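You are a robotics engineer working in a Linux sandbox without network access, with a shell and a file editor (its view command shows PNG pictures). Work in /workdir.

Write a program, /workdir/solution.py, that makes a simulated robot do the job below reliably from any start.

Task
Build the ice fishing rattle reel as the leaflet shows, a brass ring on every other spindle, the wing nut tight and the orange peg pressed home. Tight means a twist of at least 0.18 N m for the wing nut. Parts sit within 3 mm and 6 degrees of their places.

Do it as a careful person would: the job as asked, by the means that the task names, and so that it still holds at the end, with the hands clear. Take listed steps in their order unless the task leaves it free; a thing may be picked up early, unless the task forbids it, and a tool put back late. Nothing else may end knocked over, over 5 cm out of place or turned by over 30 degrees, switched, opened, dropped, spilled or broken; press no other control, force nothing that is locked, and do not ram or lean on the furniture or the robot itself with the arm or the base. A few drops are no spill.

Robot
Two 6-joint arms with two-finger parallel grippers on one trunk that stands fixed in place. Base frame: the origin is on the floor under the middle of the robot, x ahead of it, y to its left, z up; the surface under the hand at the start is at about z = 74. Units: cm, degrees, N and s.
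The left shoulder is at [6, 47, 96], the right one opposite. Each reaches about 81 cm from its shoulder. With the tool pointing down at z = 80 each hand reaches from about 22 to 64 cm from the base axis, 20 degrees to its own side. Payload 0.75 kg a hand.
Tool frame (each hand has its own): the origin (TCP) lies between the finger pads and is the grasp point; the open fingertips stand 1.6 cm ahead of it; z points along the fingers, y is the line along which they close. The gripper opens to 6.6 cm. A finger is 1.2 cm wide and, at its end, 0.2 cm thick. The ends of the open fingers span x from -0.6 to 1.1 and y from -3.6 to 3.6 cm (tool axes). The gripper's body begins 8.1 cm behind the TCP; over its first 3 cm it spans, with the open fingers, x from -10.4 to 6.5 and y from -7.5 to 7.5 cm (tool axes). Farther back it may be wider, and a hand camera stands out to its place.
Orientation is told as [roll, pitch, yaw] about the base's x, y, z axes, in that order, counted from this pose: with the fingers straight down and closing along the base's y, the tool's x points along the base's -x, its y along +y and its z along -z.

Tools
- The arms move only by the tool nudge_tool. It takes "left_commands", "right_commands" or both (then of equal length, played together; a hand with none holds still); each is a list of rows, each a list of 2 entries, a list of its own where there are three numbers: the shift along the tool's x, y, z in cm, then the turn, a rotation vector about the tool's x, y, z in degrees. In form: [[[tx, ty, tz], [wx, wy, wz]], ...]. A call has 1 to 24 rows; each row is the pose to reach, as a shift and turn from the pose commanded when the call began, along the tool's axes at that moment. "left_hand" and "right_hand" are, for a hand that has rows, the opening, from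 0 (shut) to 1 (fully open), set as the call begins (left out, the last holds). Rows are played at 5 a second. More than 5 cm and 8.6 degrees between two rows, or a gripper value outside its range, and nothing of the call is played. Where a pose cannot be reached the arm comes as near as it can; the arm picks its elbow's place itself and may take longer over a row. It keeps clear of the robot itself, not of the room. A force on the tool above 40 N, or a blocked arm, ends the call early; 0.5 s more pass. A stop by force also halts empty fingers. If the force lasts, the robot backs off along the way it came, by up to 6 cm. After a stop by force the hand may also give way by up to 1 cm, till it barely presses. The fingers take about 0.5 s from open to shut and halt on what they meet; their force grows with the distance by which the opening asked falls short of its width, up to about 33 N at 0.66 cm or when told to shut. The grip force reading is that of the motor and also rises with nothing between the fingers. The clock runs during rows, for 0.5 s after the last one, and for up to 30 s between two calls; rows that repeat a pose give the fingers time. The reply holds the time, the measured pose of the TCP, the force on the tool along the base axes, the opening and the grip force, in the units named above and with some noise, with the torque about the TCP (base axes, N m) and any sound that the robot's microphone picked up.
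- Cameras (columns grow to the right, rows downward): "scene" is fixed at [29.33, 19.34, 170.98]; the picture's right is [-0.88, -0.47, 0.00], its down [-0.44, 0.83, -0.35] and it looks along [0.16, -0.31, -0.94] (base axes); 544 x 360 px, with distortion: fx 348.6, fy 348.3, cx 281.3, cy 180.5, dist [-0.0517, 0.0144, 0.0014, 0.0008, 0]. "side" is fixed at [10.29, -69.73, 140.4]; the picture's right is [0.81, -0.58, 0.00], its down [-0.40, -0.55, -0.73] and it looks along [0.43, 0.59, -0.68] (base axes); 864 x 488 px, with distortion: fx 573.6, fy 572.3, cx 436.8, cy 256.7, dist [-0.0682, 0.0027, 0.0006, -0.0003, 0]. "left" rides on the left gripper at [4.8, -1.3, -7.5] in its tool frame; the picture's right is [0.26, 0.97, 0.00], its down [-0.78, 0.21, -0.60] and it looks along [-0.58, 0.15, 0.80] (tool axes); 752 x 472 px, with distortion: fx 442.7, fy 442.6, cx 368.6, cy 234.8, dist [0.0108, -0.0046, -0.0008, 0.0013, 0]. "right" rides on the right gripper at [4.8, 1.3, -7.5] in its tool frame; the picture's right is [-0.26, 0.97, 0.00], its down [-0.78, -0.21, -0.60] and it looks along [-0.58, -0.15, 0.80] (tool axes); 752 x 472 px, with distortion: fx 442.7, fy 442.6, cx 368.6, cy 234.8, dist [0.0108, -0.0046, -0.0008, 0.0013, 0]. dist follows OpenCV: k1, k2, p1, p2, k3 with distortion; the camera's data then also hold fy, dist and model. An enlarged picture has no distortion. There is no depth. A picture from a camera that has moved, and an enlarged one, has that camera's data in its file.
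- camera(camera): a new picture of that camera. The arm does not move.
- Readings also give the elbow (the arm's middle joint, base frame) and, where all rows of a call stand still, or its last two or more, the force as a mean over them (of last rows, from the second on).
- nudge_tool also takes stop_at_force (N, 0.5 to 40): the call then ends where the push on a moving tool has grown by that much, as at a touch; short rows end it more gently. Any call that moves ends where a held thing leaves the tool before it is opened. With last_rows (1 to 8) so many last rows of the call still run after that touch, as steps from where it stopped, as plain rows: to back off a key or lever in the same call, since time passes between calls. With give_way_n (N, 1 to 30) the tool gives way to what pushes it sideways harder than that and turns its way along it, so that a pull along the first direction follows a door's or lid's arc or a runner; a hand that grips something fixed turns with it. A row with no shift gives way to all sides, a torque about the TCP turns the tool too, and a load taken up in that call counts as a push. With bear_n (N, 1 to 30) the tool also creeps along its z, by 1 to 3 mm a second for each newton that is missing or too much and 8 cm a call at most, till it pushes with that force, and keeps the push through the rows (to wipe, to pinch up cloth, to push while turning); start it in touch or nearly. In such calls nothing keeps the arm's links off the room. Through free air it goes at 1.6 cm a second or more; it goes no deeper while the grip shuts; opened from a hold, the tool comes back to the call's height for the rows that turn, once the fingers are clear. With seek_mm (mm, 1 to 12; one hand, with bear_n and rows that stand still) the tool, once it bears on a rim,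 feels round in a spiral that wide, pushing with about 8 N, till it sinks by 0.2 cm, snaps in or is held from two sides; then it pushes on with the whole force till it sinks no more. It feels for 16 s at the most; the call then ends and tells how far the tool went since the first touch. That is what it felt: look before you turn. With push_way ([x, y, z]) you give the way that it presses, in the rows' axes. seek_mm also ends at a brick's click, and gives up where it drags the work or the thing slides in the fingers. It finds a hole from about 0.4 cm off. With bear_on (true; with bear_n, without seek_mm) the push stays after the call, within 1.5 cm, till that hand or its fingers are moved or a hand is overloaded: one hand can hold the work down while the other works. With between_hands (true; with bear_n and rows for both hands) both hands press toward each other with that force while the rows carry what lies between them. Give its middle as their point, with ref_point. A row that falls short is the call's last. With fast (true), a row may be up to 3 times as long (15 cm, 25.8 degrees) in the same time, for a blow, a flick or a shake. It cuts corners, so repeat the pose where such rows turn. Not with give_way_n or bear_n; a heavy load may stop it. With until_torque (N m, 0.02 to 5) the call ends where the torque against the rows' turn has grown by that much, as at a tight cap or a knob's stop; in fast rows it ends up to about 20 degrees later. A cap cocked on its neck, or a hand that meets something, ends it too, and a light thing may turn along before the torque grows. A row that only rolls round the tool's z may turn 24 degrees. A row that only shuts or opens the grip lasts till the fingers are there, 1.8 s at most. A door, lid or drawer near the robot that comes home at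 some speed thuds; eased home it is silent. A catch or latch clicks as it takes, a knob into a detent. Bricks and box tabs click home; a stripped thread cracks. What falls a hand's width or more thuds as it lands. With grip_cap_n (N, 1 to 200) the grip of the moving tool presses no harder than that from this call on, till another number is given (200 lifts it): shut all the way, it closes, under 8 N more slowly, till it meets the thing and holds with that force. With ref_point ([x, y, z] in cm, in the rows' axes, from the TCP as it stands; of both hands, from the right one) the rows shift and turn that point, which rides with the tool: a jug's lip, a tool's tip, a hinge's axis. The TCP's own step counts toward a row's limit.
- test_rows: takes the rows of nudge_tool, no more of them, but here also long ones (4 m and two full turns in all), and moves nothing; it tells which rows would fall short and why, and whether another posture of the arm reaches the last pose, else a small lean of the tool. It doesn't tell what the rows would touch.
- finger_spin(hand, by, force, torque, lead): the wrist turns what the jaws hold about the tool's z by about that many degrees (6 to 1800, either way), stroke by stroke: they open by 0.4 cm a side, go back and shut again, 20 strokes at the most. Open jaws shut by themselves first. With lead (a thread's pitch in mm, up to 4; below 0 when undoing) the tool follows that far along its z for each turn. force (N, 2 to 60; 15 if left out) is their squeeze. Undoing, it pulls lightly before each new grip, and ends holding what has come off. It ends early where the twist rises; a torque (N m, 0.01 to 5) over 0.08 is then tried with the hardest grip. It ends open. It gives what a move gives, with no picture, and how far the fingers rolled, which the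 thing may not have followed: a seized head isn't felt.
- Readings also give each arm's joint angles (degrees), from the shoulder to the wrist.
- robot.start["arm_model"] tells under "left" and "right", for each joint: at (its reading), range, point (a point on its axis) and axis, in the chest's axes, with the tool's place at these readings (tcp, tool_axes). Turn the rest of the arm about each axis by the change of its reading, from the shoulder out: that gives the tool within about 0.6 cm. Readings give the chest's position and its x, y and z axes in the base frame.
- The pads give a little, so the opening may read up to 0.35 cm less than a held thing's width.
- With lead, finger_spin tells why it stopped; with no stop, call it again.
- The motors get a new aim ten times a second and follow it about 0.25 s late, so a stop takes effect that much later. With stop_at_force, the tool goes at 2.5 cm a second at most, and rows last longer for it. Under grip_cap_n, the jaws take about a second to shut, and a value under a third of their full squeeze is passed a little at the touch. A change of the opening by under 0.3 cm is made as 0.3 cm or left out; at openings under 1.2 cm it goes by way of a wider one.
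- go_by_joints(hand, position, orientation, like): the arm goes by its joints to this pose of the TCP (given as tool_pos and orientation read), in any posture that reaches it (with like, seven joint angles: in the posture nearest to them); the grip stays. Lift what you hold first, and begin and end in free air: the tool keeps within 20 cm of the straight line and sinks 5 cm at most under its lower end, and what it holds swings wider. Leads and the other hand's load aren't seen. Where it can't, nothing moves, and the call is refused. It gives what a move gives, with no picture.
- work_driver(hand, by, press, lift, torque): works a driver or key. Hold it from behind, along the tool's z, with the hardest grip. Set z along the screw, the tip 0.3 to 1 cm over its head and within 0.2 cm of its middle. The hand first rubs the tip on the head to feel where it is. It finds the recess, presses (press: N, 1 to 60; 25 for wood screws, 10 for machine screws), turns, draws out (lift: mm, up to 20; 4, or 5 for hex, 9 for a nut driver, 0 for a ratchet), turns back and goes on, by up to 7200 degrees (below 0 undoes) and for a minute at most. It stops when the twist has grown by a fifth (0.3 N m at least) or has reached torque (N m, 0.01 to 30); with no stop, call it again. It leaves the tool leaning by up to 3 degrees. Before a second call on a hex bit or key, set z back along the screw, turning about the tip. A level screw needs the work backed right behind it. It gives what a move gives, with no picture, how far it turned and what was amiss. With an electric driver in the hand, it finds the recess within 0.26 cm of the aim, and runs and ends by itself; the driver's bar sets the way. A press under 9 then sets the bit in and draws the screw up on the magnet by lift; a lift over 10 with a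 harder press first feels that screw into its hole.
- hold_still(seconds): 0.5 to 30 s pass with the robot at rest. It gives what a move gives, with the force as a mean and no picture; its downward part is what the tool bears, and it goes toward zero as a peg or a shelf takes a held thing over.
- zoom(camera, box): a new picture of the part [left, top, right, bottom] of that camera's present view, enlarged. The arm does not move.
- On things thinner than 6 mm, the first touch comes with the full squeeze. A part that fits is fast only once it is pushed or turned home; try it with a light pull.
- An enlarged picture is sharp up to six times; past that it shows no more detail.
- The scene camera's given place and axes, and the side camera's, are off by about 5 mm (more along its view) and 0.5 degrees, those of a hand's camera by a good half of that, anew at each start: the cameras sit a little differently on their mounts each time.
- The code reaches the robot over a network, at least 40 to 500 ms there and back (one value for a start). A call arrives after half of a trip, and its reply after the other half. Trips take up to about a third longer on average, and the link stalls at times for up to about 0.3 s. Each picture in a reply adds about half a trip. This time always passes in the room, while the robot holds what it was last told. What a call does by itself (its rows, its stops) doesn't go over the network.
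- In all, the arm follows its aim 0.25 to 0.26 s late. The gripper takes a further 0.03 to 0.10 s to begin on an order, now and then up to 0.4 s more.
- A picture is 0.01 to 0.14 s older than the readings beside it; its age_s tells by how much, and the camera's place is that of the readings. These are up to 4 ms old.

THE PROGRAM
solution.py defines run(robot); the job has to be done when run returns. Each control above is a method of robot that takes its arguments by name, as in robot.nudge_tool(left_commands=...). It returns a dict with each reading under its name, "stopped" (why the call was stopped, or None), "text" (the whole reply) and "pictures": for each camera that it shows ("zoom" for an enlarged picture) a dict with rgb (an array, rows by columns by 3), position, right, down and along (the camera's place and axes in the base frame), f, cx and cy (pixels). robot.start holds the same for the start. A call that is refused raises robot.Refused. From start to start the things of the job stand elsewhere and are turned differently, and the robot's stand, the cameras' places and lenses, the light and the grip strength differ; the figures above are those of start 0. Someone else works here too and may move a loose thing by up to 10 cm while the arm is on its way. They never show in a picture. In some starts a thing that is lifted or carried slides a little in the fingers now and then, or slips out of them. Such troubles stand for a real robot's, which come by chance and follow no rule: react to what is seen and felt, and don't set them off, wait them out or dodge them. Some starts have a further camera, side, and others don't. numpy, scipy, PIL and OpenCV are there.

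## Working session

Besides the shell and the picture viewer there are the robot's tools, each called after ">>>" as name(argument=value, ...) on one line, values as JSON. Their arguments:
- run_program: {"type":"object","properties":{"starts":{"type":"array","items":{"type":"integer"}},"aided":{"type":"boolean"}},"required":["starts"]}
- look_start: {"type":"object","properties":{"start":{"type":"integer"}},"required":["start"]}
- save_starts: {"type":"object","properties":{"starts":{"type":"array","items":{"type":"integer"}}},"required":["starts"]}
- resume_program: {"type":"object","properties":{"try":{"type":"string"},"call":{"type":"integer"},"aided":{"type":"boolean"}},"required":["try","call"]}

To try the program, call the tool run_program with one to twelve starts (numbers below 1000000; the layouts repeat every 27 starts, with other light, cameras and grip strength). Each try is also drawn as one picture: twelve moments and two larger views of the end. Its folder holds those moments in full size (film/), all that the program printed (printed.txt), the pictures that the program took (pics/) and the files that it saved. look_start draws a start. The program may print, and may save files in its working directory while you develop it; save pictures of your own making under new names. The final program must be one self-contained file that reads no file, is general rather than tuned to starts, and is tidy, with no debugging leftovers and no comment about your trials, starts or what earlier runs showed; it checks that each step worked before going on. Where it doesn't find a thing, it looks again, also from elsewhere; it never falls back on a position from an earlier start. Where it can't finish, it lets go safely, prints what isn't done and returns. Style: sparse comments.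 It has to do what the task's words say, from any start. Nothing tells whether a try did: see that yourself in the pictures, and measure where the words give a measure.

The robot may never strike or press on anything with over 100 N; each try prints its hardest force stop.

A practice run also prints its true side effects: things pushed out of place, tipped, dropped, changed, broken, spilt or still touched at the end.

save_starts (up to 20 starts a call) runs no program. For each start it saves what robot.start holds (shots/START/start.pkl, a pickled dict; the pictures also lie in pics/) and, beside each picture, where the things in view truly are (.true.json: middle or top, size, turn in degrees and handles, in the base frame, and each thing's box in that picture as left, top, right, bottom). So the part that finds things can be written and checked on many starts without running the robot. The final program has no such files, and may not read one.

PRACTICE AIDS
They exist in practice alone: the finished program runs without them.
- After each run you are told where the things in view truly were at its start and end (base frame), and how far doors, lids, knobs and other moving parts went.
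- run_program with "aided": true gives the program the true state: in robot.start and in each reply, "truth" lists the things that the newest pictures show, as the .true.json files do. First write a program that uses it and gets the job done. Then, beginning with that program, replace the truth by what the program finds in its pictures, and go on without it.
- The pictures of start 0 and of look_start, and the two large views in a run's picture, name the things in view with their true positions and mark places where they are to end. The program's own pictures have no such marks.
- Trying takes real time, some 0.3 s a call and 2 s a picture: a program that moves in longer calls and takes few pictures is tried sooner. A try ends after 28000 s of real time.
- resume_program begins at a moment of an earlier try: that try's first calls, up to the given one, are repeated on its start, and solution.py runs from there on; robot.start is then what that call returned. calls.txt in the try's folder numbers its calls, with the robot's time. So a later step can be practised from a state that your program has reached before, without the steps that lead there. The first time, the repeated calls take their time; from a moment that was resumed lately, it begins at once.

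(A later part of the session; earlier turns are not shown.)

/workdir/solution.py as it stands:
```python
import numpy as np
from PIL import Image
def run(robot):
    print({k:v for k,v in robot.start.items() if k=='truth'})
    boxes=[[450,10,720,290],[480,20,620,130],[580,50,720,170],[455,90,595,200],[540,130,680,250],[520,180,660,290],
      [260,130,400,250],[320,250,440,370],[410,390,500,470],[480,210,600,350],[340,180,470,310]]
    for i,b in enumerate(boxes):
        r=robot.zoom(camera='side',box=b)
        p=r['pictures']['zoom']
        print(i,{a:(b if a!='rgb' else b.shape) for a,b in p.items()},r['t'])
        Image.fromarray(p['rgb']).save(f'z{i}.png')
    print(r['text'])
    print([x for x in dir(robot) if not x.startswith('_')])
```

>>> run_program(starts=[0], aided=true)

```text
start 0: the program crashed; ended at 0 s after 1 calls; force stops 0; side effects: none; picture: runs/003_start0/film.png
truly, at the start (base frame, cm): reel arm middle [47.4, -9.6, 80.5], turned -82.0 degrees; nylon spacer middle [42.9, 7.4, 74.6], turned 10.0 degrees; reel disc middle [46.1, 21.3, 75.2], turned -91.0 degrees; reel disc middle [61.9, 16.7, 75.2], turned 3.0 degrees; hub sleeve middle [33.1, 9.2, 75.6], turned -179.0 degrees; cage spindle middle [55.8, -26.4, 78.5], turned -95.0 degrees; cage spindle middle [60.2, -26.8, 78.5], turned -95.0 degrees; cage spindle middle [55.5, -30.4, 78.5], turned -95.0 degrees; cage spindle middle [59.8, -30.8, 78.5], turned -95.0 degrees; cage spindle middle [55.1, -34.4, 78.5], turned -95.0 degrees; cage spindle middle [59.5, -34.8, 78.5], turned -95.0 degrees; rattle ring middle [59.5, -18.3, 74.6], turned 106.0 degrees; rattle ring middle [65.8, -13.3, 74.6], turned -169.0 degrees; rattle ring middle [64.9, -23.7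, 74.6], turned 8.0 degrees; drag washer middle [36.2, -14.8, 76.2], turned -91.0 degrees; steel collar middle [36.2, -19.3, 76.2], turned -91.0 degrees
truly, at the end (base frame, cm): reel arm middle [47.4, -9.6, 80.5], turned -82.0 degrees; nylon spacer middle [42.9, 7.4, 74.6], turned 10.0 degrees; reel disc middle [46.1, 21.3, 75.2], turned -91.0 degrees; reel disc middle [61.9, 16.7, 75.2], turned 3.0 degrees; hub sleeve middle [33.1, 9.2, 75.6], turned -179.0 degrees; cage spindle middle [55.8, -26.4, 78.5], turned -95.0 degrees; cage spindle middle [60.2, -26.8, 78.5], turned -95.0 degrees; cage spindle middle [55.5, -30.4, 78.5], turned -95.0 degrees; cage spindle middle [59.8, -30.8, 78.5], turned -95.0 degrees; cage spindle middle [55.1, -34.4, 78.5], turned -95.0 degrees; cage spindle middle [59.5, -34.8, 78.5], turned -95.0 degrees; rattle ring middle [59.5, -18.3, 74.6], turned 106.0 degrees; rattle ring middle [65.8, -13.3, 74.6], turned -169.0 degrees; rattle ring middle [64.9, -23.7, 74.6], turned 8.0 degrees; drag washer middle [36.2, -14.8, 76.2], turned -91.0 degrees; steel collar middle [36.2, -19.3, 76.2], turned -91.0 degrees
'tilt': 0, 'foot_top_z': [74.0, 87.0]}, {'name': 'nylon spacer', 'centre': [42.9, 7.4, 74.6], 'size': [2.2, 2.2, 1.2], 'yaw': 10.0, 'tilt': 0, 'foot_top_z': [74.0, 75.2]}, {'name': 'reel disc', 'centre': [46.1, 21.3, 75.2], 'size': [12.0, 12.0, 2.4], 'yaw': -91.0, 'tilt': 0, 'foot_top_z': [74.0, 76.4]}, {'name': 'reel disc', 'centre': [61.9, 16.7, 75.2], 'size': [12.0, 12.0, 2.4], 'yaw': 3.0, 'tilt': 0, 'foot_top_z': [74.0, 76.4]}, {'name': 'hub sleeve', 'centre': [33.1, 9.2, 75.6], 'size': [2.6, 2.6, 3.2], 'yaw': -179.0, 'tilt': 0, 'foot_top_z': [74.0, 77.1]}, {'name': 'cage spindle', 'centre': [55.8, -26.4, 78.5], 'size':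 [1.4, 1.4, 6.4], 'yaw': -95.0, 'tilt': 0, 'foot_top_z': [75.3, 81.7]}, {'name': 'cage spindle', 'centre': [60.2, -26.8, 78.5], 'size': [1.4, 1.4, 6.4], 'yaw': -95.0, 'tilt': 0, 'foot_top_z': [75.3, 81.7]}, {'name': 'cage spindle', 'centre': [55.5, -30.4, 78.5], 'size': [1.4, 1.4, 6.4], 'yaw': -95.0, 'tilt': 0, 'foot_top_z': [75.3, 81.7]}, {'name': 'cage spindle', 'centre': [59.8, -30.8, 78.5], 'size': [1.4, 1.4, 6.4], 'yaw': -95.0, 'tilt': 0, 'foot_top_z': [75.3, 81.7]}, {'name': 'cage spindle', 'centre': [55.1, -34.4, 78.5], 'size': [1.4, 1.4, 6.4], 'yaw': -95.0, 'tilt': 0, 'foot_top_z': [75.3, 81.7]}, {'name': 'cage spindle', 'centre': [59.5, -34.8, 78.5], 'size': [1.4, 1.4, 6.4], 'yaw': -95.0, 'tilt': 0, 'foot_top_z': [75.3, 81.7]}, {'name': 'rattle ring', 'centre': [59.5, -18.3, 74.6], 'size': [2.3, 2.3, 1.2], 'yaw': 106.0, 'tilt': 0, 'foot_top_z': [74.0, 75.2]}, {'name': 'rattle ring', 'centre': [65.8, -13.3, 74.6], 'size': [2.3, 2.3, 1.2], 'yaw': -169.0, 'tilt': 0, 'foot_top_z': [74.0, 75.2]}, {'name': 'rattle ring', 'centre': [64.9, -23.7, 74.6], 'size': [2.3, 2.3, 1.2], 'yaw': 8.0, 'tilt': 0, 'foot_top_z': [74.0, 75.2]}, {'name': 'drag washer', 'centre': [36.2, -14.8, 76.2], 'size': [2.8, 2.8, 0.4], 'yaw': -91.0, 'tilt': 0, 'foot_top_z': [76.0, 76.4]}, {'name': 'steel collar', 'centre': [36.2, -19.3, 76.2], 'size': [2.2, 2.2, 0.5], 'yaw': -91.0, 'tilt': 0, 'foot_top_z': [76.0, 76.5]}]}
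Traceback (most recent call last):
  File "solution.py", line 10, in run
    print(i,{a:(b if a!='rgb' else b.shape) for a,b in p.items()},r['t'])
                                                                  ~^^^^^
KeyError: 't'
```

```bash
cd /workdir; sed -i "s/,r\['t'\])/,list(r))/; /truth/d" solution.py; ls runs/003_start0 runs/003_start0/*
```

```text
runs/003_start0/calls.txt
runs/003_start0/film.png
runs/003_start0/printed.txt
runs/003_start0/solution.py

runs/003_start0:
calls.txt
film
film.png
pics
printed.txt
solution.py

runs/003_start0/film:
00_0s.png
01_0s.png
02_0s.png
03_0s.png
04_0s.png
05_0s.png
06_0s.png
07_0s.png
08_0s.png
09_0s.png
10_0s.png
11_0s.png

runs/003_start0/pics:
000_left.json
000_left.png
000_right.json
000_right.png
000_scene.json
000_scene.png
000_side.json
000_side.png
001_zoom.json
001_zoom.png
```

>>> run_program(starts=[0])

```text
start 0: the program ran to its end; ended at 5 s after 11 calls; force stops 0; side effects: none; picture: runs/004_start0/film.png
truly, at the start (base frame, cm): reel arm middle [47.4, -9.6, 80.5], turned -82.0 degrees; nylon spacer middle [42.9, 7.4, 74.6], turned 10.0 degrees; reel disc middle [46.1, 21.3, 75.2], turned -91.0 degrees; reel disc middle [61.9, 16.7, 75.2], turned 3.0 degrees; hub sleeve middle [33.1, 9.2, 75.6], turned -179.0 degrees; cage spindle middle [55.8, -26.4, 78.5], turned -95.0 degrees; cage spindle middle [60.2, -26.8, 78.5], turned -95.0 degrees; cage spindle middle [55.5, -30.4, 78.5], turned -95.0 degrees; cage spindle middle [59.8, -30.8, 78.5], turned -95.0 degrees; cage spindle middle [55.1, -34.4, 78.5], turned -95.0 degrees; cage spindle middle [59.5, -34.8, 78.5], turned -95.0 degrees; rattle ring middle [59.5, -18.3, 74.6], turned 106.0 degrees; rattle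 ring middle [65.8, -13.3, 74.6], turned -169.0 degrees; rattle ring middle [64.9, -23.7, 74.6], turned 8.0 degrees; drag washer middle [36.2, -14.8, 76.2], turned -91.0 degrees; steel collar middle [36.2, -19.3, 76.2], turned -91.0 degrees
truly, at the end (base frame, cm): reel arm middle [47.4, -9.6, 80.5], turned -82.0 degrees; nylon spacer middle [42.9, 7.4, 74.6], turned 10.0 degrees; reel disc middle [46.1, 21.3, 75.2], turned -91.0 degrees; reel disc middle [61.9, 16.7, 75.2], turned 3.0 degrees; hub sleeve middle [33.1, 9.2, 75.6], turned -179.0 degrees; cage spindle middle [55.8, -26.4, 78.5], turned -95.0 degrees; cage spindle middle [60.2, -26.8, 78.5], turned -95.0 degrees; cage spindle middle [55.5, -30.4, 78.5], turned -95.0 degrees; cage spindle middle [59.8, -30.8, 78.5], turned -95.0 degrees; cage spindle middle [55.1, -34.4, 78.5], turned -95.0 degrees; cage spindle middle [59.5, -34.8, 78.5], turned -95.0 degrees; rattle ring middle [59.5, -18.3, 74.6], turned 106.0 degrees; rattle ring middle [65.8, -13.3, 74.6], turned -169.0 degrees; rattle ring middle [64.9, -23.7, 74.6], turned 8.0 degrees; drag washer middle [36.2, -14.8, 76.2], turned -91.0 degrees; steel collar middle [36.2, -19.3, 76.2], turned -91.0 degrees
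es; it has an f, cx and cy of its own', 'pictures']
4 {'position': array([ 10.29, -69.73, 140.4 ]), 'right': array([ 0.8122, -0.5833,  0.    ]), 'down': array([-0.3975, -0.5535, -0.7318]), 'along': array([ 0.4269,  0.5944, -0.6815]), 'f': 2279.0, 'cx': -264.9, 'cy': 513.2, 'age_s': 0.09, 'rgb': (486, 864, 3)} ['stopped', 'text', '3.97 times; it has an f, cx and cy of its own', 'pictures']
5 {'position': array([ 10.29, -69.73, 140.4 ]), 'right': array([ 0.8122, -0.5833,  0.    ]), 'down': array([-0.3975, -0.5535, -0.7318]), 'along': array([ 0.4269,  0.5944, -0.6815]), 'f': 2500.2, 'cx': -242.2, 'cy': 339.5, 'age_s': 0.081, 'rgb': (486, 864, 3)} ['stopped', 'text', '4.36 times; it has an f, cx and cy of its own', 'pictures']
6 {'position': array([ 10.29, -69.73, 140.4 ]), 'right': array([ 0.8122, -0.5833,  0.    ]), 'down': array([-0.3975, -0.5535, -0.7318]), 'along': array([ 0.4269,  0.5944, -0.6815]), 'f': 2294.2, 'cx': 862.7, 'cy': 513.0, 'age_s': 0.106, 'rgb': (486, 864, 3)} ['stopped', 'text', '4.00 times; it has an f, cx and cy of its own', 'pictures']
7 {'position': array([ 10.29, -69.73, 140.4 ]), 'right': array([ 0.8122, -0.5833,  0.    ]), 'down': array([-0.3975, -0.5535, -0.7318]), 'along': array([ 0.4269,  0.5944, -0.6815]), 'f': 2307.9, 'cx': 661.5, 'cy': 27.2, 'age_s': 0.084, 'rgb': (486, 864, 3)} ['stopped', 'text', '4.02 times; it has an f, cx and cy of its own', 'pictures']
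8 {'position': array([ 10.29, -69.73, 140.4 ]), 'right': array([ 0.8122, -0.5833,  0.    ]), 'down': array([-0.3975, -0.5535, -0.7318]), 'along': array([ 0.4269,  0.5944, -0.6815]), 'f': 3411.0, 'cx': 322.4, 'cy': -797.4, 'age_s': 0.096, 'rgb': (486, 864, 3)} ['stopped', 'text', '5.95 times; it has an f, cx and cy of its own', 'pictures']
9 {'position': array([ 10.29, -69.73, 140.4 ]), 'right': array([ 0.8122, -0.5833,  0.    ]), 'down': array([-0.3975, -0.5535, -0.7318]), 'along': array([ 0.4269,  0.5944, -0.6815]), 'f': 1974.6, 'cx': 74.5, 'cy': 162.1, 'age_s': 0.098, 'rgb': (486, 864, 3)} ['stopped', 'text', '3.44 times; it has an f, cx and cy of its own', 'pictures']
10 {'position': array([ 10.29, -69.73, 140.4 ]), 'right': array([ 0.8122, -0.5833,  0.    ]), 'down': array([-0.3975, -0.5535, -0.7318]), 'along': array([ 0.4269,  0.5944, -0.6815]), 'f': 2135.7, 'cx': 550.9, 'cy': 286.9, 'age_s': 0.093, 'rgb': (486, 864, 3)} ['stopped', 'text', '3.72 times; it has an f, cx and cy of its own', 'pictures']
3.72 times; it has an f, cx and cy of its own
['Refused', 'start']
```

```bash
cd /workdir; ls runs/004_start0; cat > mont.py <<'E'
import sys
from PIL import Image
def mont(files,out,cols=2,scale=1.0):
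    ims=[Image.open(f).convert('RGB') if isinstance(f,str) else Image.fromarray(f) for f in files]
    ims=[i.resize((int(i.width*scale),int(i.height*scale)),Image.LANCZOS) for i in ims]
    w=max(i.width for i in ims);h=max(i.height for i in ims)
    rows=(len(ims)+cols-1)//cols
    M=Image.new('RGB',(w*cols,h*rows))
    for k,i in enumerate(ims): M.paste(i,((k%cols)*w,(k//cols)*h))
    M.save(out)
if __name__=='__main__':
    mont(sys.argv[4:],sys.argv[1],int(sys.argv[2]),float(sys.argv[3]))
E
python3 mont.py v/a.png 2 1 runs/004_start0/z{1,2,3,4,5,0}.png; python3 mont.py v/b.png 2 1 runs/004_start0/z{6,7,8,9,10}.png
```

```text
calls.txt
film
film.png
pics
printed.txt
solution.py
z0.png
z1.png
z10.png
z2.png
z3.png
z4.png
z5.png
z6.png
z7.png
z8.png
z9.png
```

View /workdir/v/a.png

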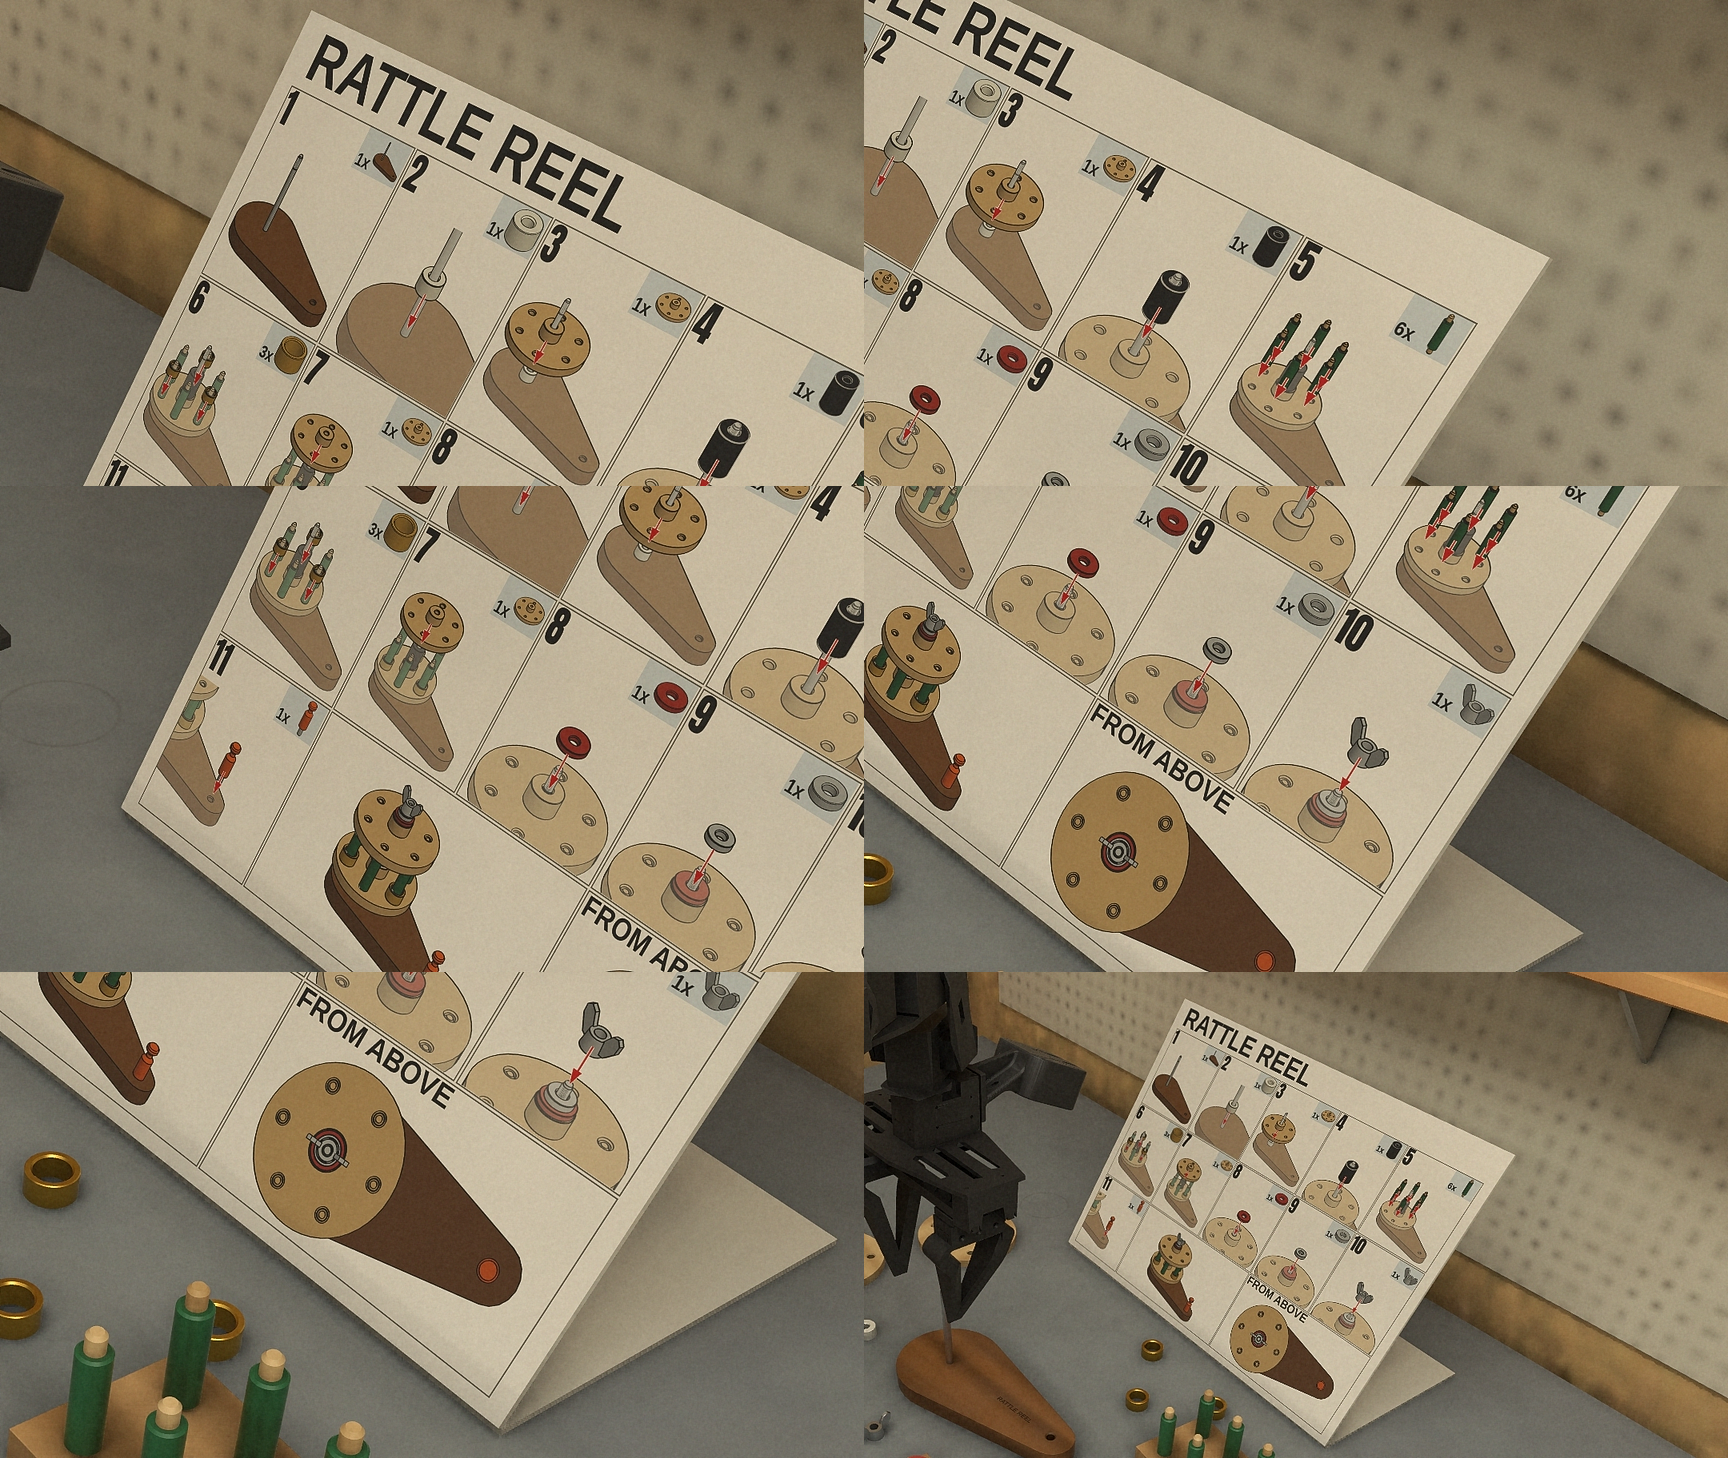

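View /workdir/v/b.png

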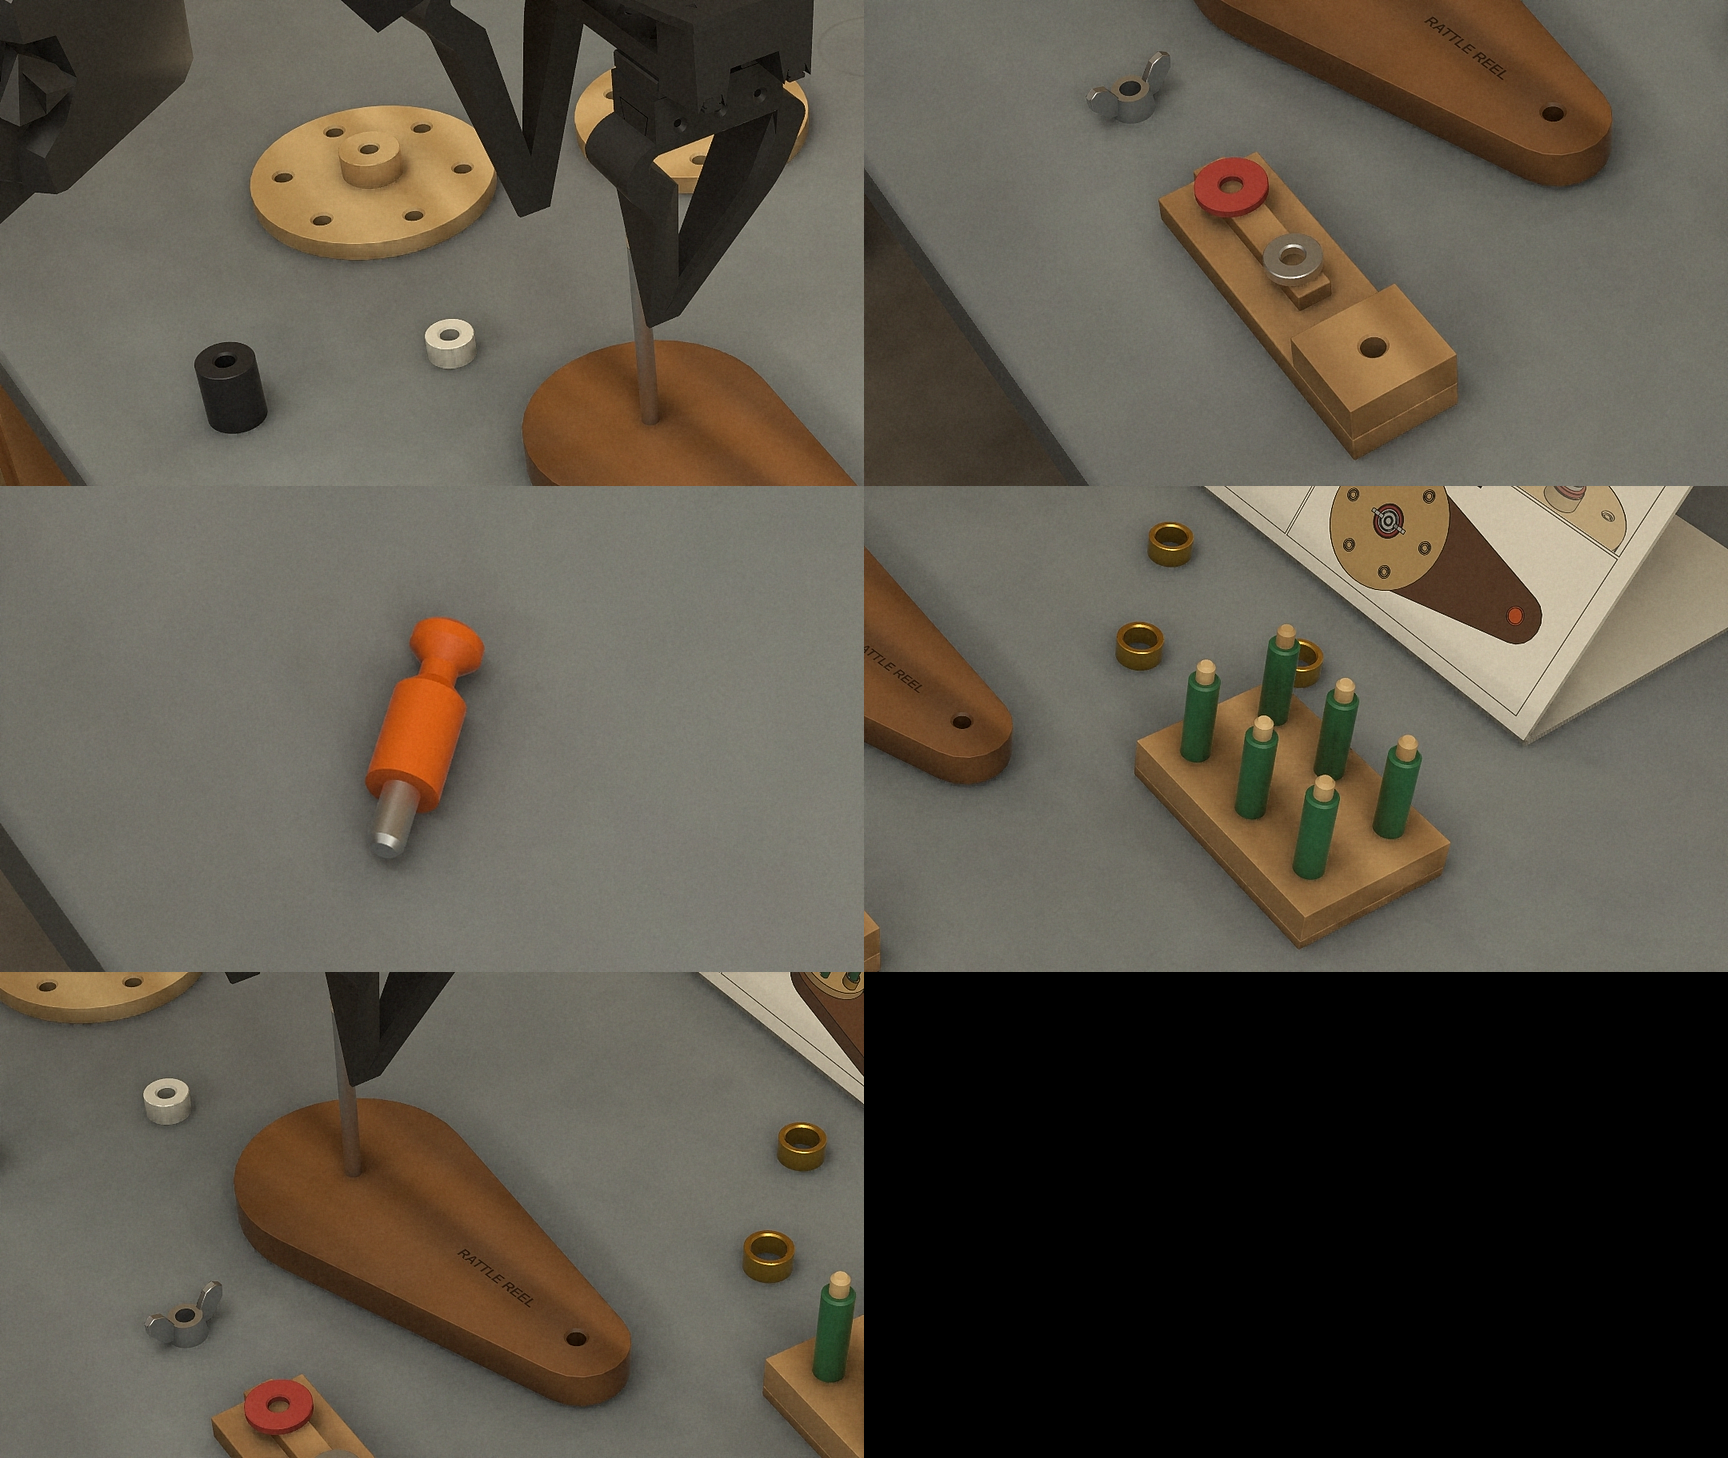

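```bash
cd /workdir; cat > t2.py <<'E'
import pickle,json,glob,numpy as np,cv2
from PIL import Image
def truth(n):
    names={}
    for f in glob.glob(f'shots/{n}/pics/*.true.json'):
        for t in json.load(open(f))['things']:
            names[(t['name'],tuple(t['centre']))]=t
    return list(names.values())
if __name__=='__main__':
  ims=[]
  allnames=set()
  for n in range(27):
    s=pickle.load(open(f'shots/{n}/start.pkl','rb'))
    T=truth(n)
    S=4
    # top view rectified from scene cam
    xs,ys=np.meshgrid(np.arange(90,15,-1/S),np.arange(55,-55,-1/S),indexing='ij')
    p=s['pictures']['scene']
    P=np.stack([xs,ys,np.full_like(xs,74.5)],-1)-p['position']
    R=np.array([p['right'],p['down'],p['along']])
    c=P@R.T;x=c[...,0]/c[...,2];y=c[...,1]/c[...,2];r2=x*x+y*y;k=p['dist'];d=1+k[0]*r2+k[1]*r2*r2
    im=cv2.remap(p['rgb'],(x*d*p['f']+p['cx']).astype('f4'),(y*d*p['fy']+p['cy']).astype('f4'),cv2.INTER_CUBIC)
    for sy in (47,-47): cv2.circle(im,(int((55-sy)*S),int((90-6)*S)),60*S,(255,0,0),1)
    cv2.putText(im,str(n),(5,20),0,.7,(255,255,0),2)
    ims.append(im)
    out=[]
    for t in sorted(T,key=lambda t:t['name']):
        allnames.add((t['name'],tuple(t['size']),t['tilt']))
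        c=np.array(t['centre'][:2])
        if t['name']=='reel arm':
            a=np.radians(t['yaw']);c=c-5.85*np.array([np.cos(a),np.sin(a)])
        dl=np.hypot(*(c-[6,47]));dr=np.hypot(*(c-[6,-47]))
        if t['name']=='reel arm': out.insert(0,f"axle {c.round(1)} yaw {t['yaw']} L{dl:.0f} R{dr:.0f} |")
        elif t['name'] in('cage spindle','steel collar'): pass
        else: out.append(f"{t['name'].split()[1][:4]} {'L' if dl<dr else 'R'}{min(dl,dr):.0f}")
    sp=[np.hypot(t['centre'][0]-6,t['centre'][1]+47) for t in T if t['name']=='cage spindle']
    print(n,' '.join(out),'spind',np.round([min(sp),max(sp)]),len(T))
  print(allnames)
  for k in range(2):
    l=ims[k*16:k*16+16]; l+= [ims[0]*0]*(16-len(l))
    Image.fromarray(np.vstack([np.hstack(l[i*4:i*4+4]) for i in range(4 if k==0 else 3)])).save(f'v/top{k}.png')
E
python3 t2.py
```

```text
0 axle [46.6 -3.8] yaw -82.0 L65 R59 | wash R44 slee L47 spac L54 ring R61 ring R69 ring R63 disc L48 disc L64 spind [51. 58.] 16
1 axle [37.3 13.5] yaw -89.0 L46 R68 | wash R42 slee L29 spac L62 ring R47 ring L38 ring R65 disc L27 disc L54 spind [40. 49.] 16
2 axle [55.6 -4.3] yaw 133.0 L71 R65 | wash R40 slee L46 spac R48 ring R32 ring R66 ring L52 disc L38 disc L57 spind [45. 51.] 16
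3 axle [34.2 13.2] yaw -88.0 L44 R67 | wash R40 slee L28 spac L65 ring R52 ring R29 ring L55 disc L23 disc L43 spind [51. 60.] 16
4 axle [56.7 19.3] yaw -123.0 L58 R83 | wash R48 slee L45 spac L41 ring L51 ring L56 ring R48 disc L34 disc L49 spind [55. 63.] 16
5 axle [45.4 13.8] yaw -43.0 L52 R72 | wash R50 slee L64 spac L33 ring R69 ring R49 ring R57 disc L45 disc L58 spind [58. 66.] 16
6 axle [37.   9.3] yaw -94.0 L49 R64 | wash R37 slee L47 spac L62 ring L58 ring R62 ring R53 disc L33 disc L48 spind [35. 44.] 16
7 axle [44.9 18.9] yaw -65.0 L48 R77 | wash R43 slee R48 spac L41 ring L34 ring R54 ring R50 disc L25 disc L42 spind [39. 47.] 16
8 axle [40.2 11.4] yaw -90.0 L49 R68 | wash R44 slee R48 spac L40 ring R38 ring R68 ring R33 disc L36 disc L55 spind [46. 55.] 16
9 axle [49.  15.2] yaw -71.0 L53 R76 | wash R43 slee L48 spac L42 ring L52 ring R64 ring R40 disc L27 disc L55 spind [55. 62.] 16
10 axle [45.3 11.4] yaw 107.0 L53 R70 | wash R49 slee L61 spac L38 ring R38 ring R30 ring L65 disc L29 disc L47 spind [56. 64.] 16
11 axle [43. 30.] yaw -90.0 L41 R85 | wash L45 slee L32 spac L40 ring L57 ring R55 ring R41 disc L35 disc L54 spind [62. 70.] 16
12 axle [36.5 -6.8] yaw 90.0 L62 R50 | wash R38 slee L55 spac R42 ring R59 ring R26 ring R42 disc L32 disc L48 spind [47. 51.] 16
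13 axle [ 40.8 -10.5] yaw -168.0 L67 R50 | wash R38 slee L38 spac L57 ring L66 ring R58 ring R66 disc L50 disc L50 spind [41. 47.] 16
14 axle [51.  -5.7] yaw 97.0 L69 R61 | wash R37 slee L32 spac L51 ring R60 ring R29 ring R44 disc L27 disc L46 spind [44. 52.] 16
15 axle [52.6  0.7] yaw -144.0 L66 R67 | wash R36 slee L59 spac L66 ring R41 ring R50 ring R47 disc L34 disc L48 spind [51. 59.] 16
16 axle [ 47.2 -11.7] yaw 93.0 L72 R54 | wash R40 slee L48 spac L38 ring L71 ring R62 ring R63 disc L44 disc L62 spind [42. 47.] 16
17 axle [45.5  0.1] yaw -9.0 L61 R61 | wash R40 slee L65 spac L47 ring L53 ring R47 ring R49 disc L33 disc L56 spind [55. 60.] 16
18 axle [47.7  2.3] yaw 96.0 L61 R65 | wash R47 slee L49 spac L38 ring L38 ring L44 ring R46 disc L31 disc L50 spind [56. 64.] 16
19 axle [51.3 -0.8] yaw -176.0 L66 R65 | wash R41 slee L45 spac L41 ring R44 ring R49 ring R60 disc L35 disc L55 spind [39. 47.] 16
20 axle [43. 15.] yaw -90.0 L49 R72 | wash R48 slee L44 spac L48 ring L49 ring R58 ring R46 disc L33 disc L53 spind [49. 57.] 16
21 axle [47.   3.5] yaw -174.0 L60 R65 | wash R30 slee L48 spac R41 ring R37 ring R51 ring R20 disc L44 disc L53 spind [40. 48.] 16
22 axle [ 58.8 -12.5] yaw 121.0 L80 R63 | wash R36 slee L42 spac L53 ring R44 ring R31 ring R50 disc L36 disc L64 spind [43. 52.] 16
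23 axle [52.3 -1.6] yaw 178.0 L67 R65 | wash R51 slee L34 spac L50 ring R42 ring R59 ring R45 disc L40 disc L47 spind [48. 56.] 16
24 axle [53.2  7.2] yaw 180.0 L62 R72 | wash R54 slee L46 spac L29 ring R49 ring R48 ring L47 disc L44 disc L51 spind [54. 63.] 16
25 axle [40.  -7.1] yaw 89.0 L64 R52 | wash R42 slee R46 spac L43 ring R61 ring R52 ring R34 disc L35 disc L56 spind [38. 46.] 16
26 axle [54.4 16.8] yaw -90.0 L57 R80 | wash R60 slee R53 spac R65 ring R46 ring L52 ring L59 disc L42 disc L59 spind [59. 65.] 16
{('steel collar', (2.2, 2.2, 0.5), 0), ('cage spindle', (1.4, 1.4, 6.4), 0), ('rattle ring', (2.3, 2.3, 1.2), 0), ('hub sleeve', (2.6, 2.6, 3.2), 0), ('reel disc', (12.0, 12.0, 2.4), 0), ('nylon spacer', (2.2, 2.2, 1.2), 0), ('reel arm', (22.7, 11.0, 13.0), 0), ('drag washer', (2.8, 2.8, 0.4), 0)}
```

View /workdir/v/top0.png

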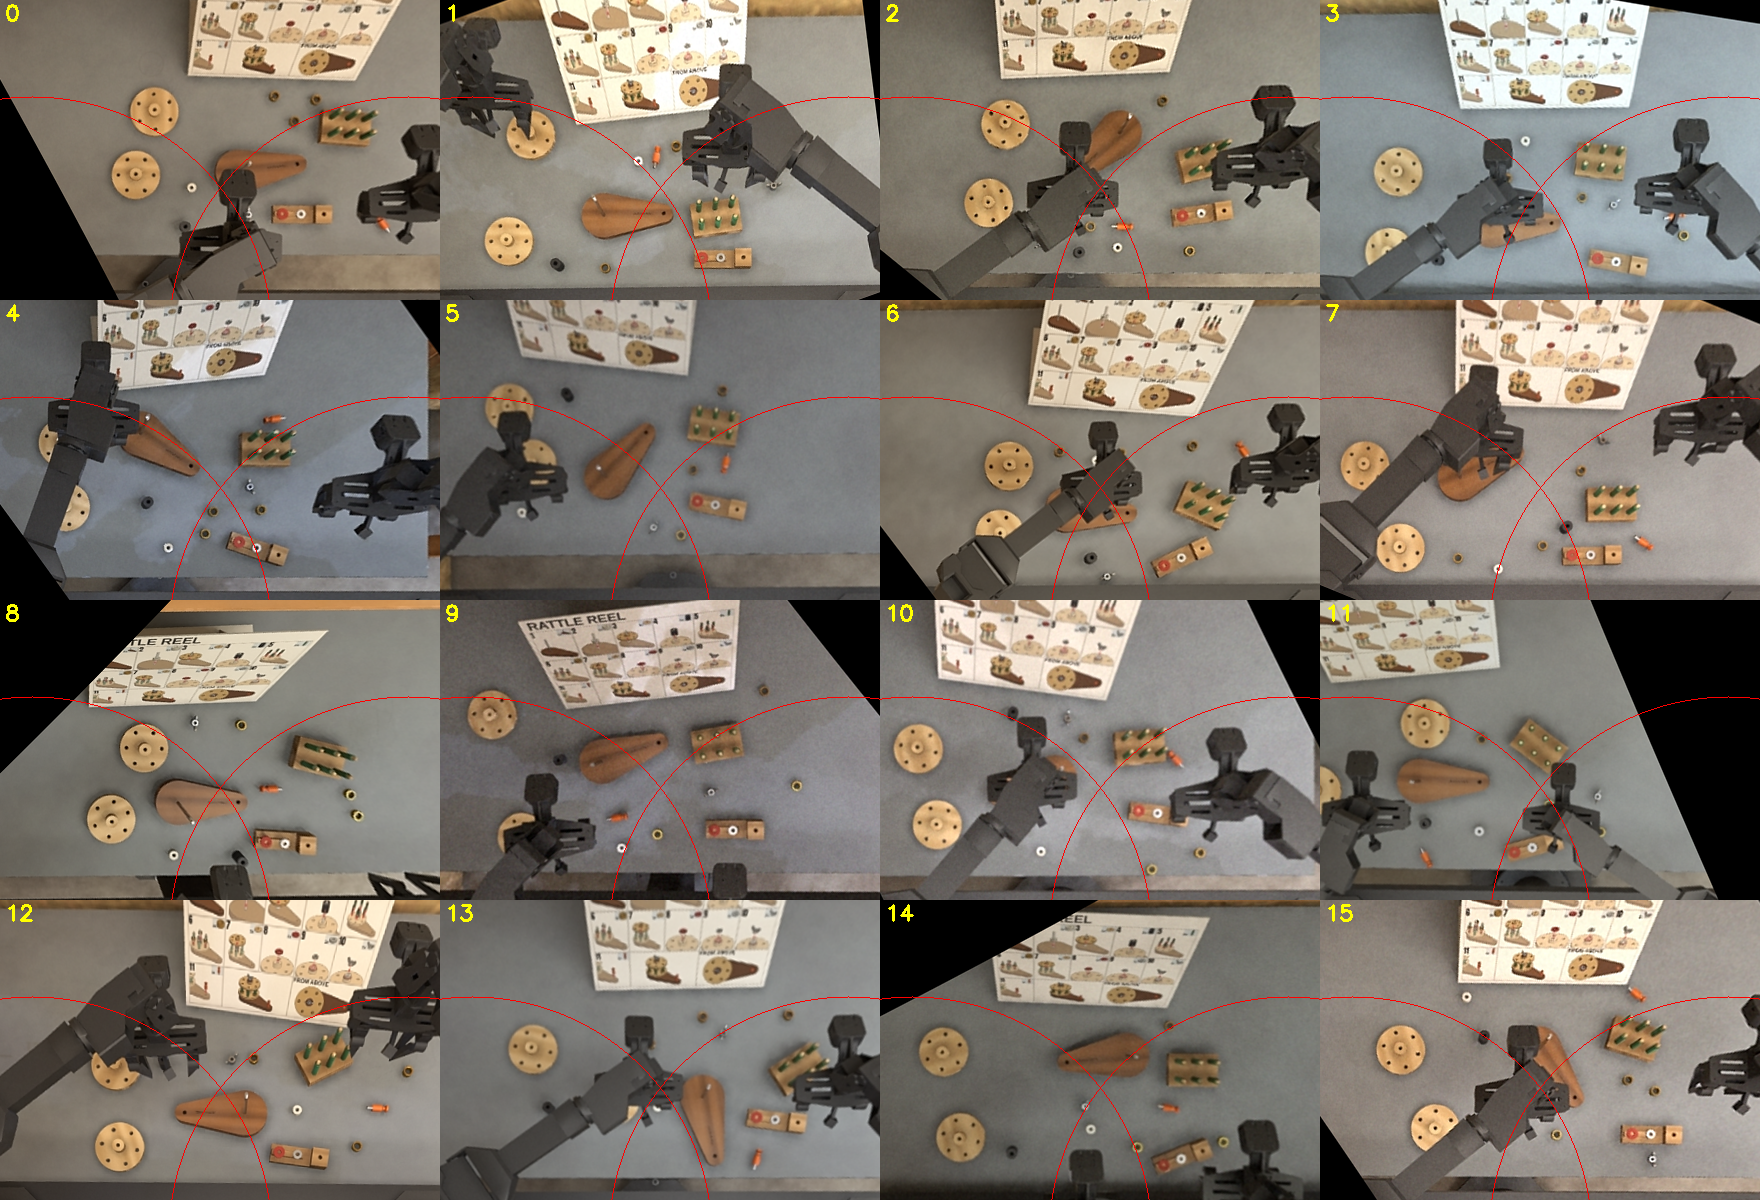

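View /workdir/v/top1.png

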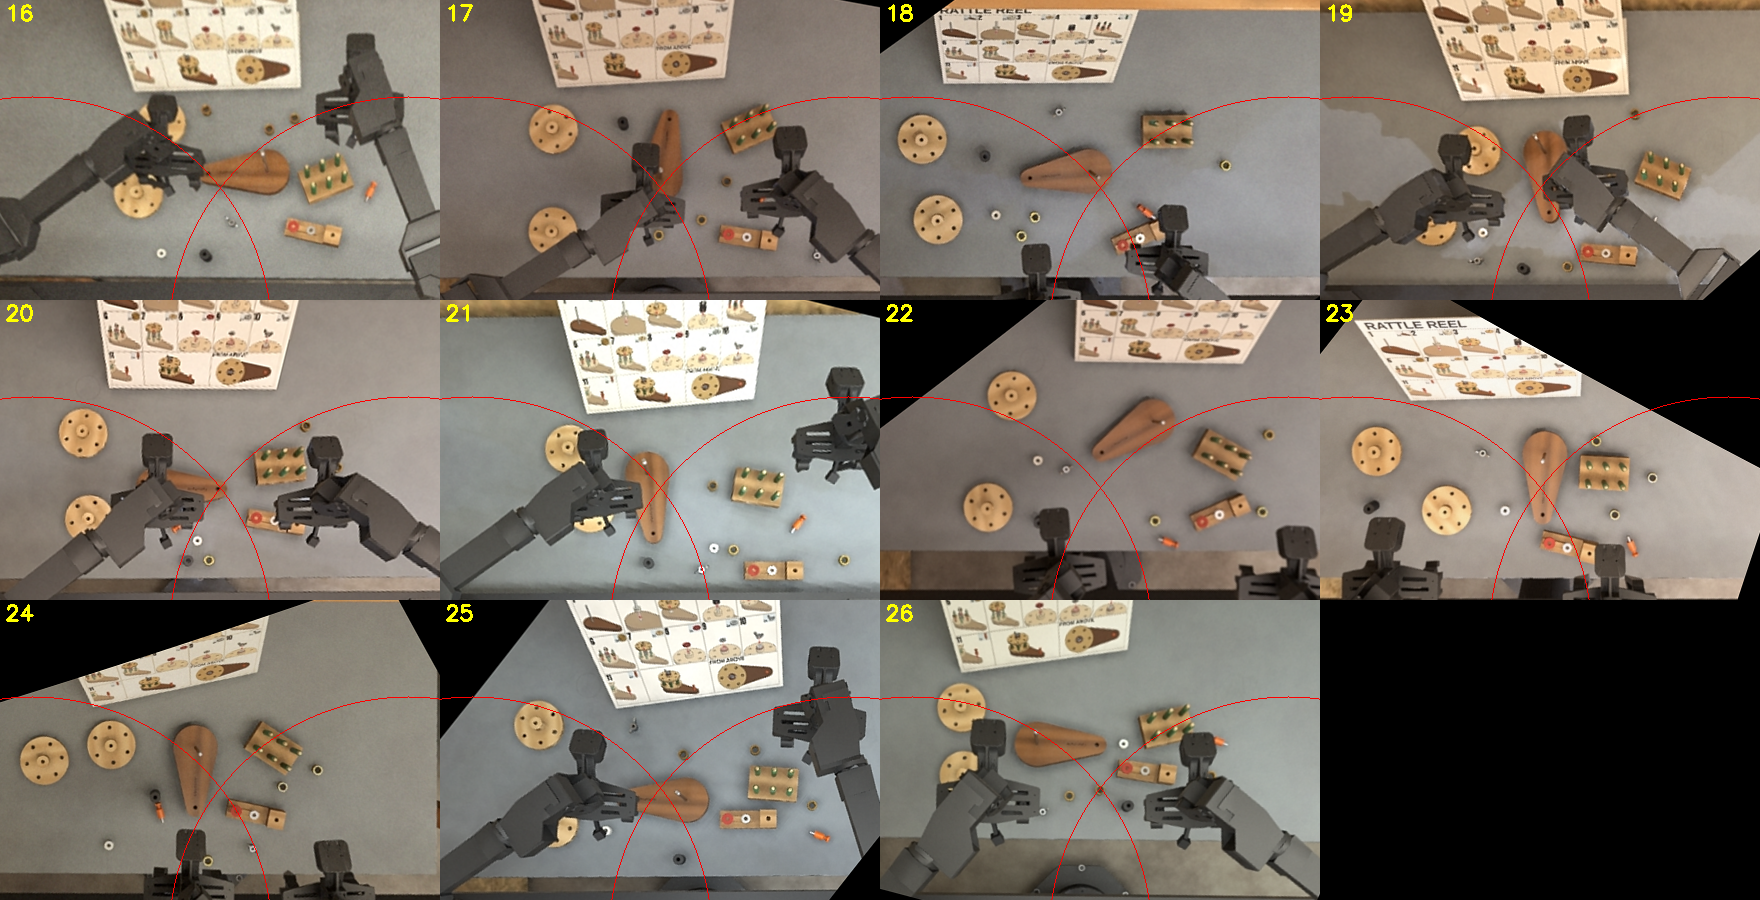

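```bash
cd /workdir; cat > solution.py <<'E'
import numpy as np, time
from scipy.spatial.transform import Rotation as Rot
R0=np.diag([-1.,1,-1])
def rot(o): return Rot.from_euler('xyz',o,degrees=True).as_matrix()@R0
def run(robot):
    s=robot.start
    print(np.round(rot(s['right_orientation']),4), s['arm_model']['right']['tool_axes'])
    def call(f,**k):
        t=time.time(); r=getattr(robot,f)(**k); print('>>',f,round(time.time()-t,2),list(r.get('pictures',{})),r['stopped']); return r
    r=call('test_rows',right_commands=[[[-10,0,0],[0,0,0]],[[-50,0,0],[0,0,0]]]); print(r['text'], list(r))
    r=call('nudge_tool',right_commands=[[[0,0,0],[0,0,0]]]); print(r['text'])
    r=call('nudge_tool',right_commands=[[[-3,0,3],[0,0,0]],[[-6,0,6],[0,0,0]],[[-9,0,9],[0,0,0]]]); print(r['right_tool_pos'],r['right_orientation'],r['t'])
    r=call('hold_still',seconds=0.5); print(r['right_tool_pos'],r['right_orientation'],r['t'])
    r=call('hold_still',seconds=2); print(r['right_tool_pos'],r['right_orientation'],r['t'])
    for ax in range(3):
        for d in [.1,.1,.1,.1,.1,-.1,-.1,-.1,-.1,-.1]:
            v=[0,0,0];v[ax]=d
            r=robot.nudge_tool(right_commands=[[v,[0,0,0]]]); print(ax,d,r['right_tool_pos'],r['right_orientation'],r['right_wrist_force'],r['t'],r['right_joint angles'])
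    r=call('go_by_joints',hand='right',position=[45,-15,88],orientation=[0,-20,40]); print(r['text'])
    r=call('camera',camera='right'); print(r['text'])
    r=call('nudge_tool',right_commands=[[[0,0,0],[0,0,0]]],right_hand=0.3);print(r['right_tool_pos'],r['right_orientation'],r['right_width'],r['t'])
    r=call('nudge_tool',right_commands=[[[0,0,0],[0,0,0]]],right_hand=0.0);print(r['right_tool_pos'],r['right_orientation'],r['right_width'],r['t'])
    r=call('zoom',camera='right',box=[200,100,500,290])
E
```

```text
(no output)
```

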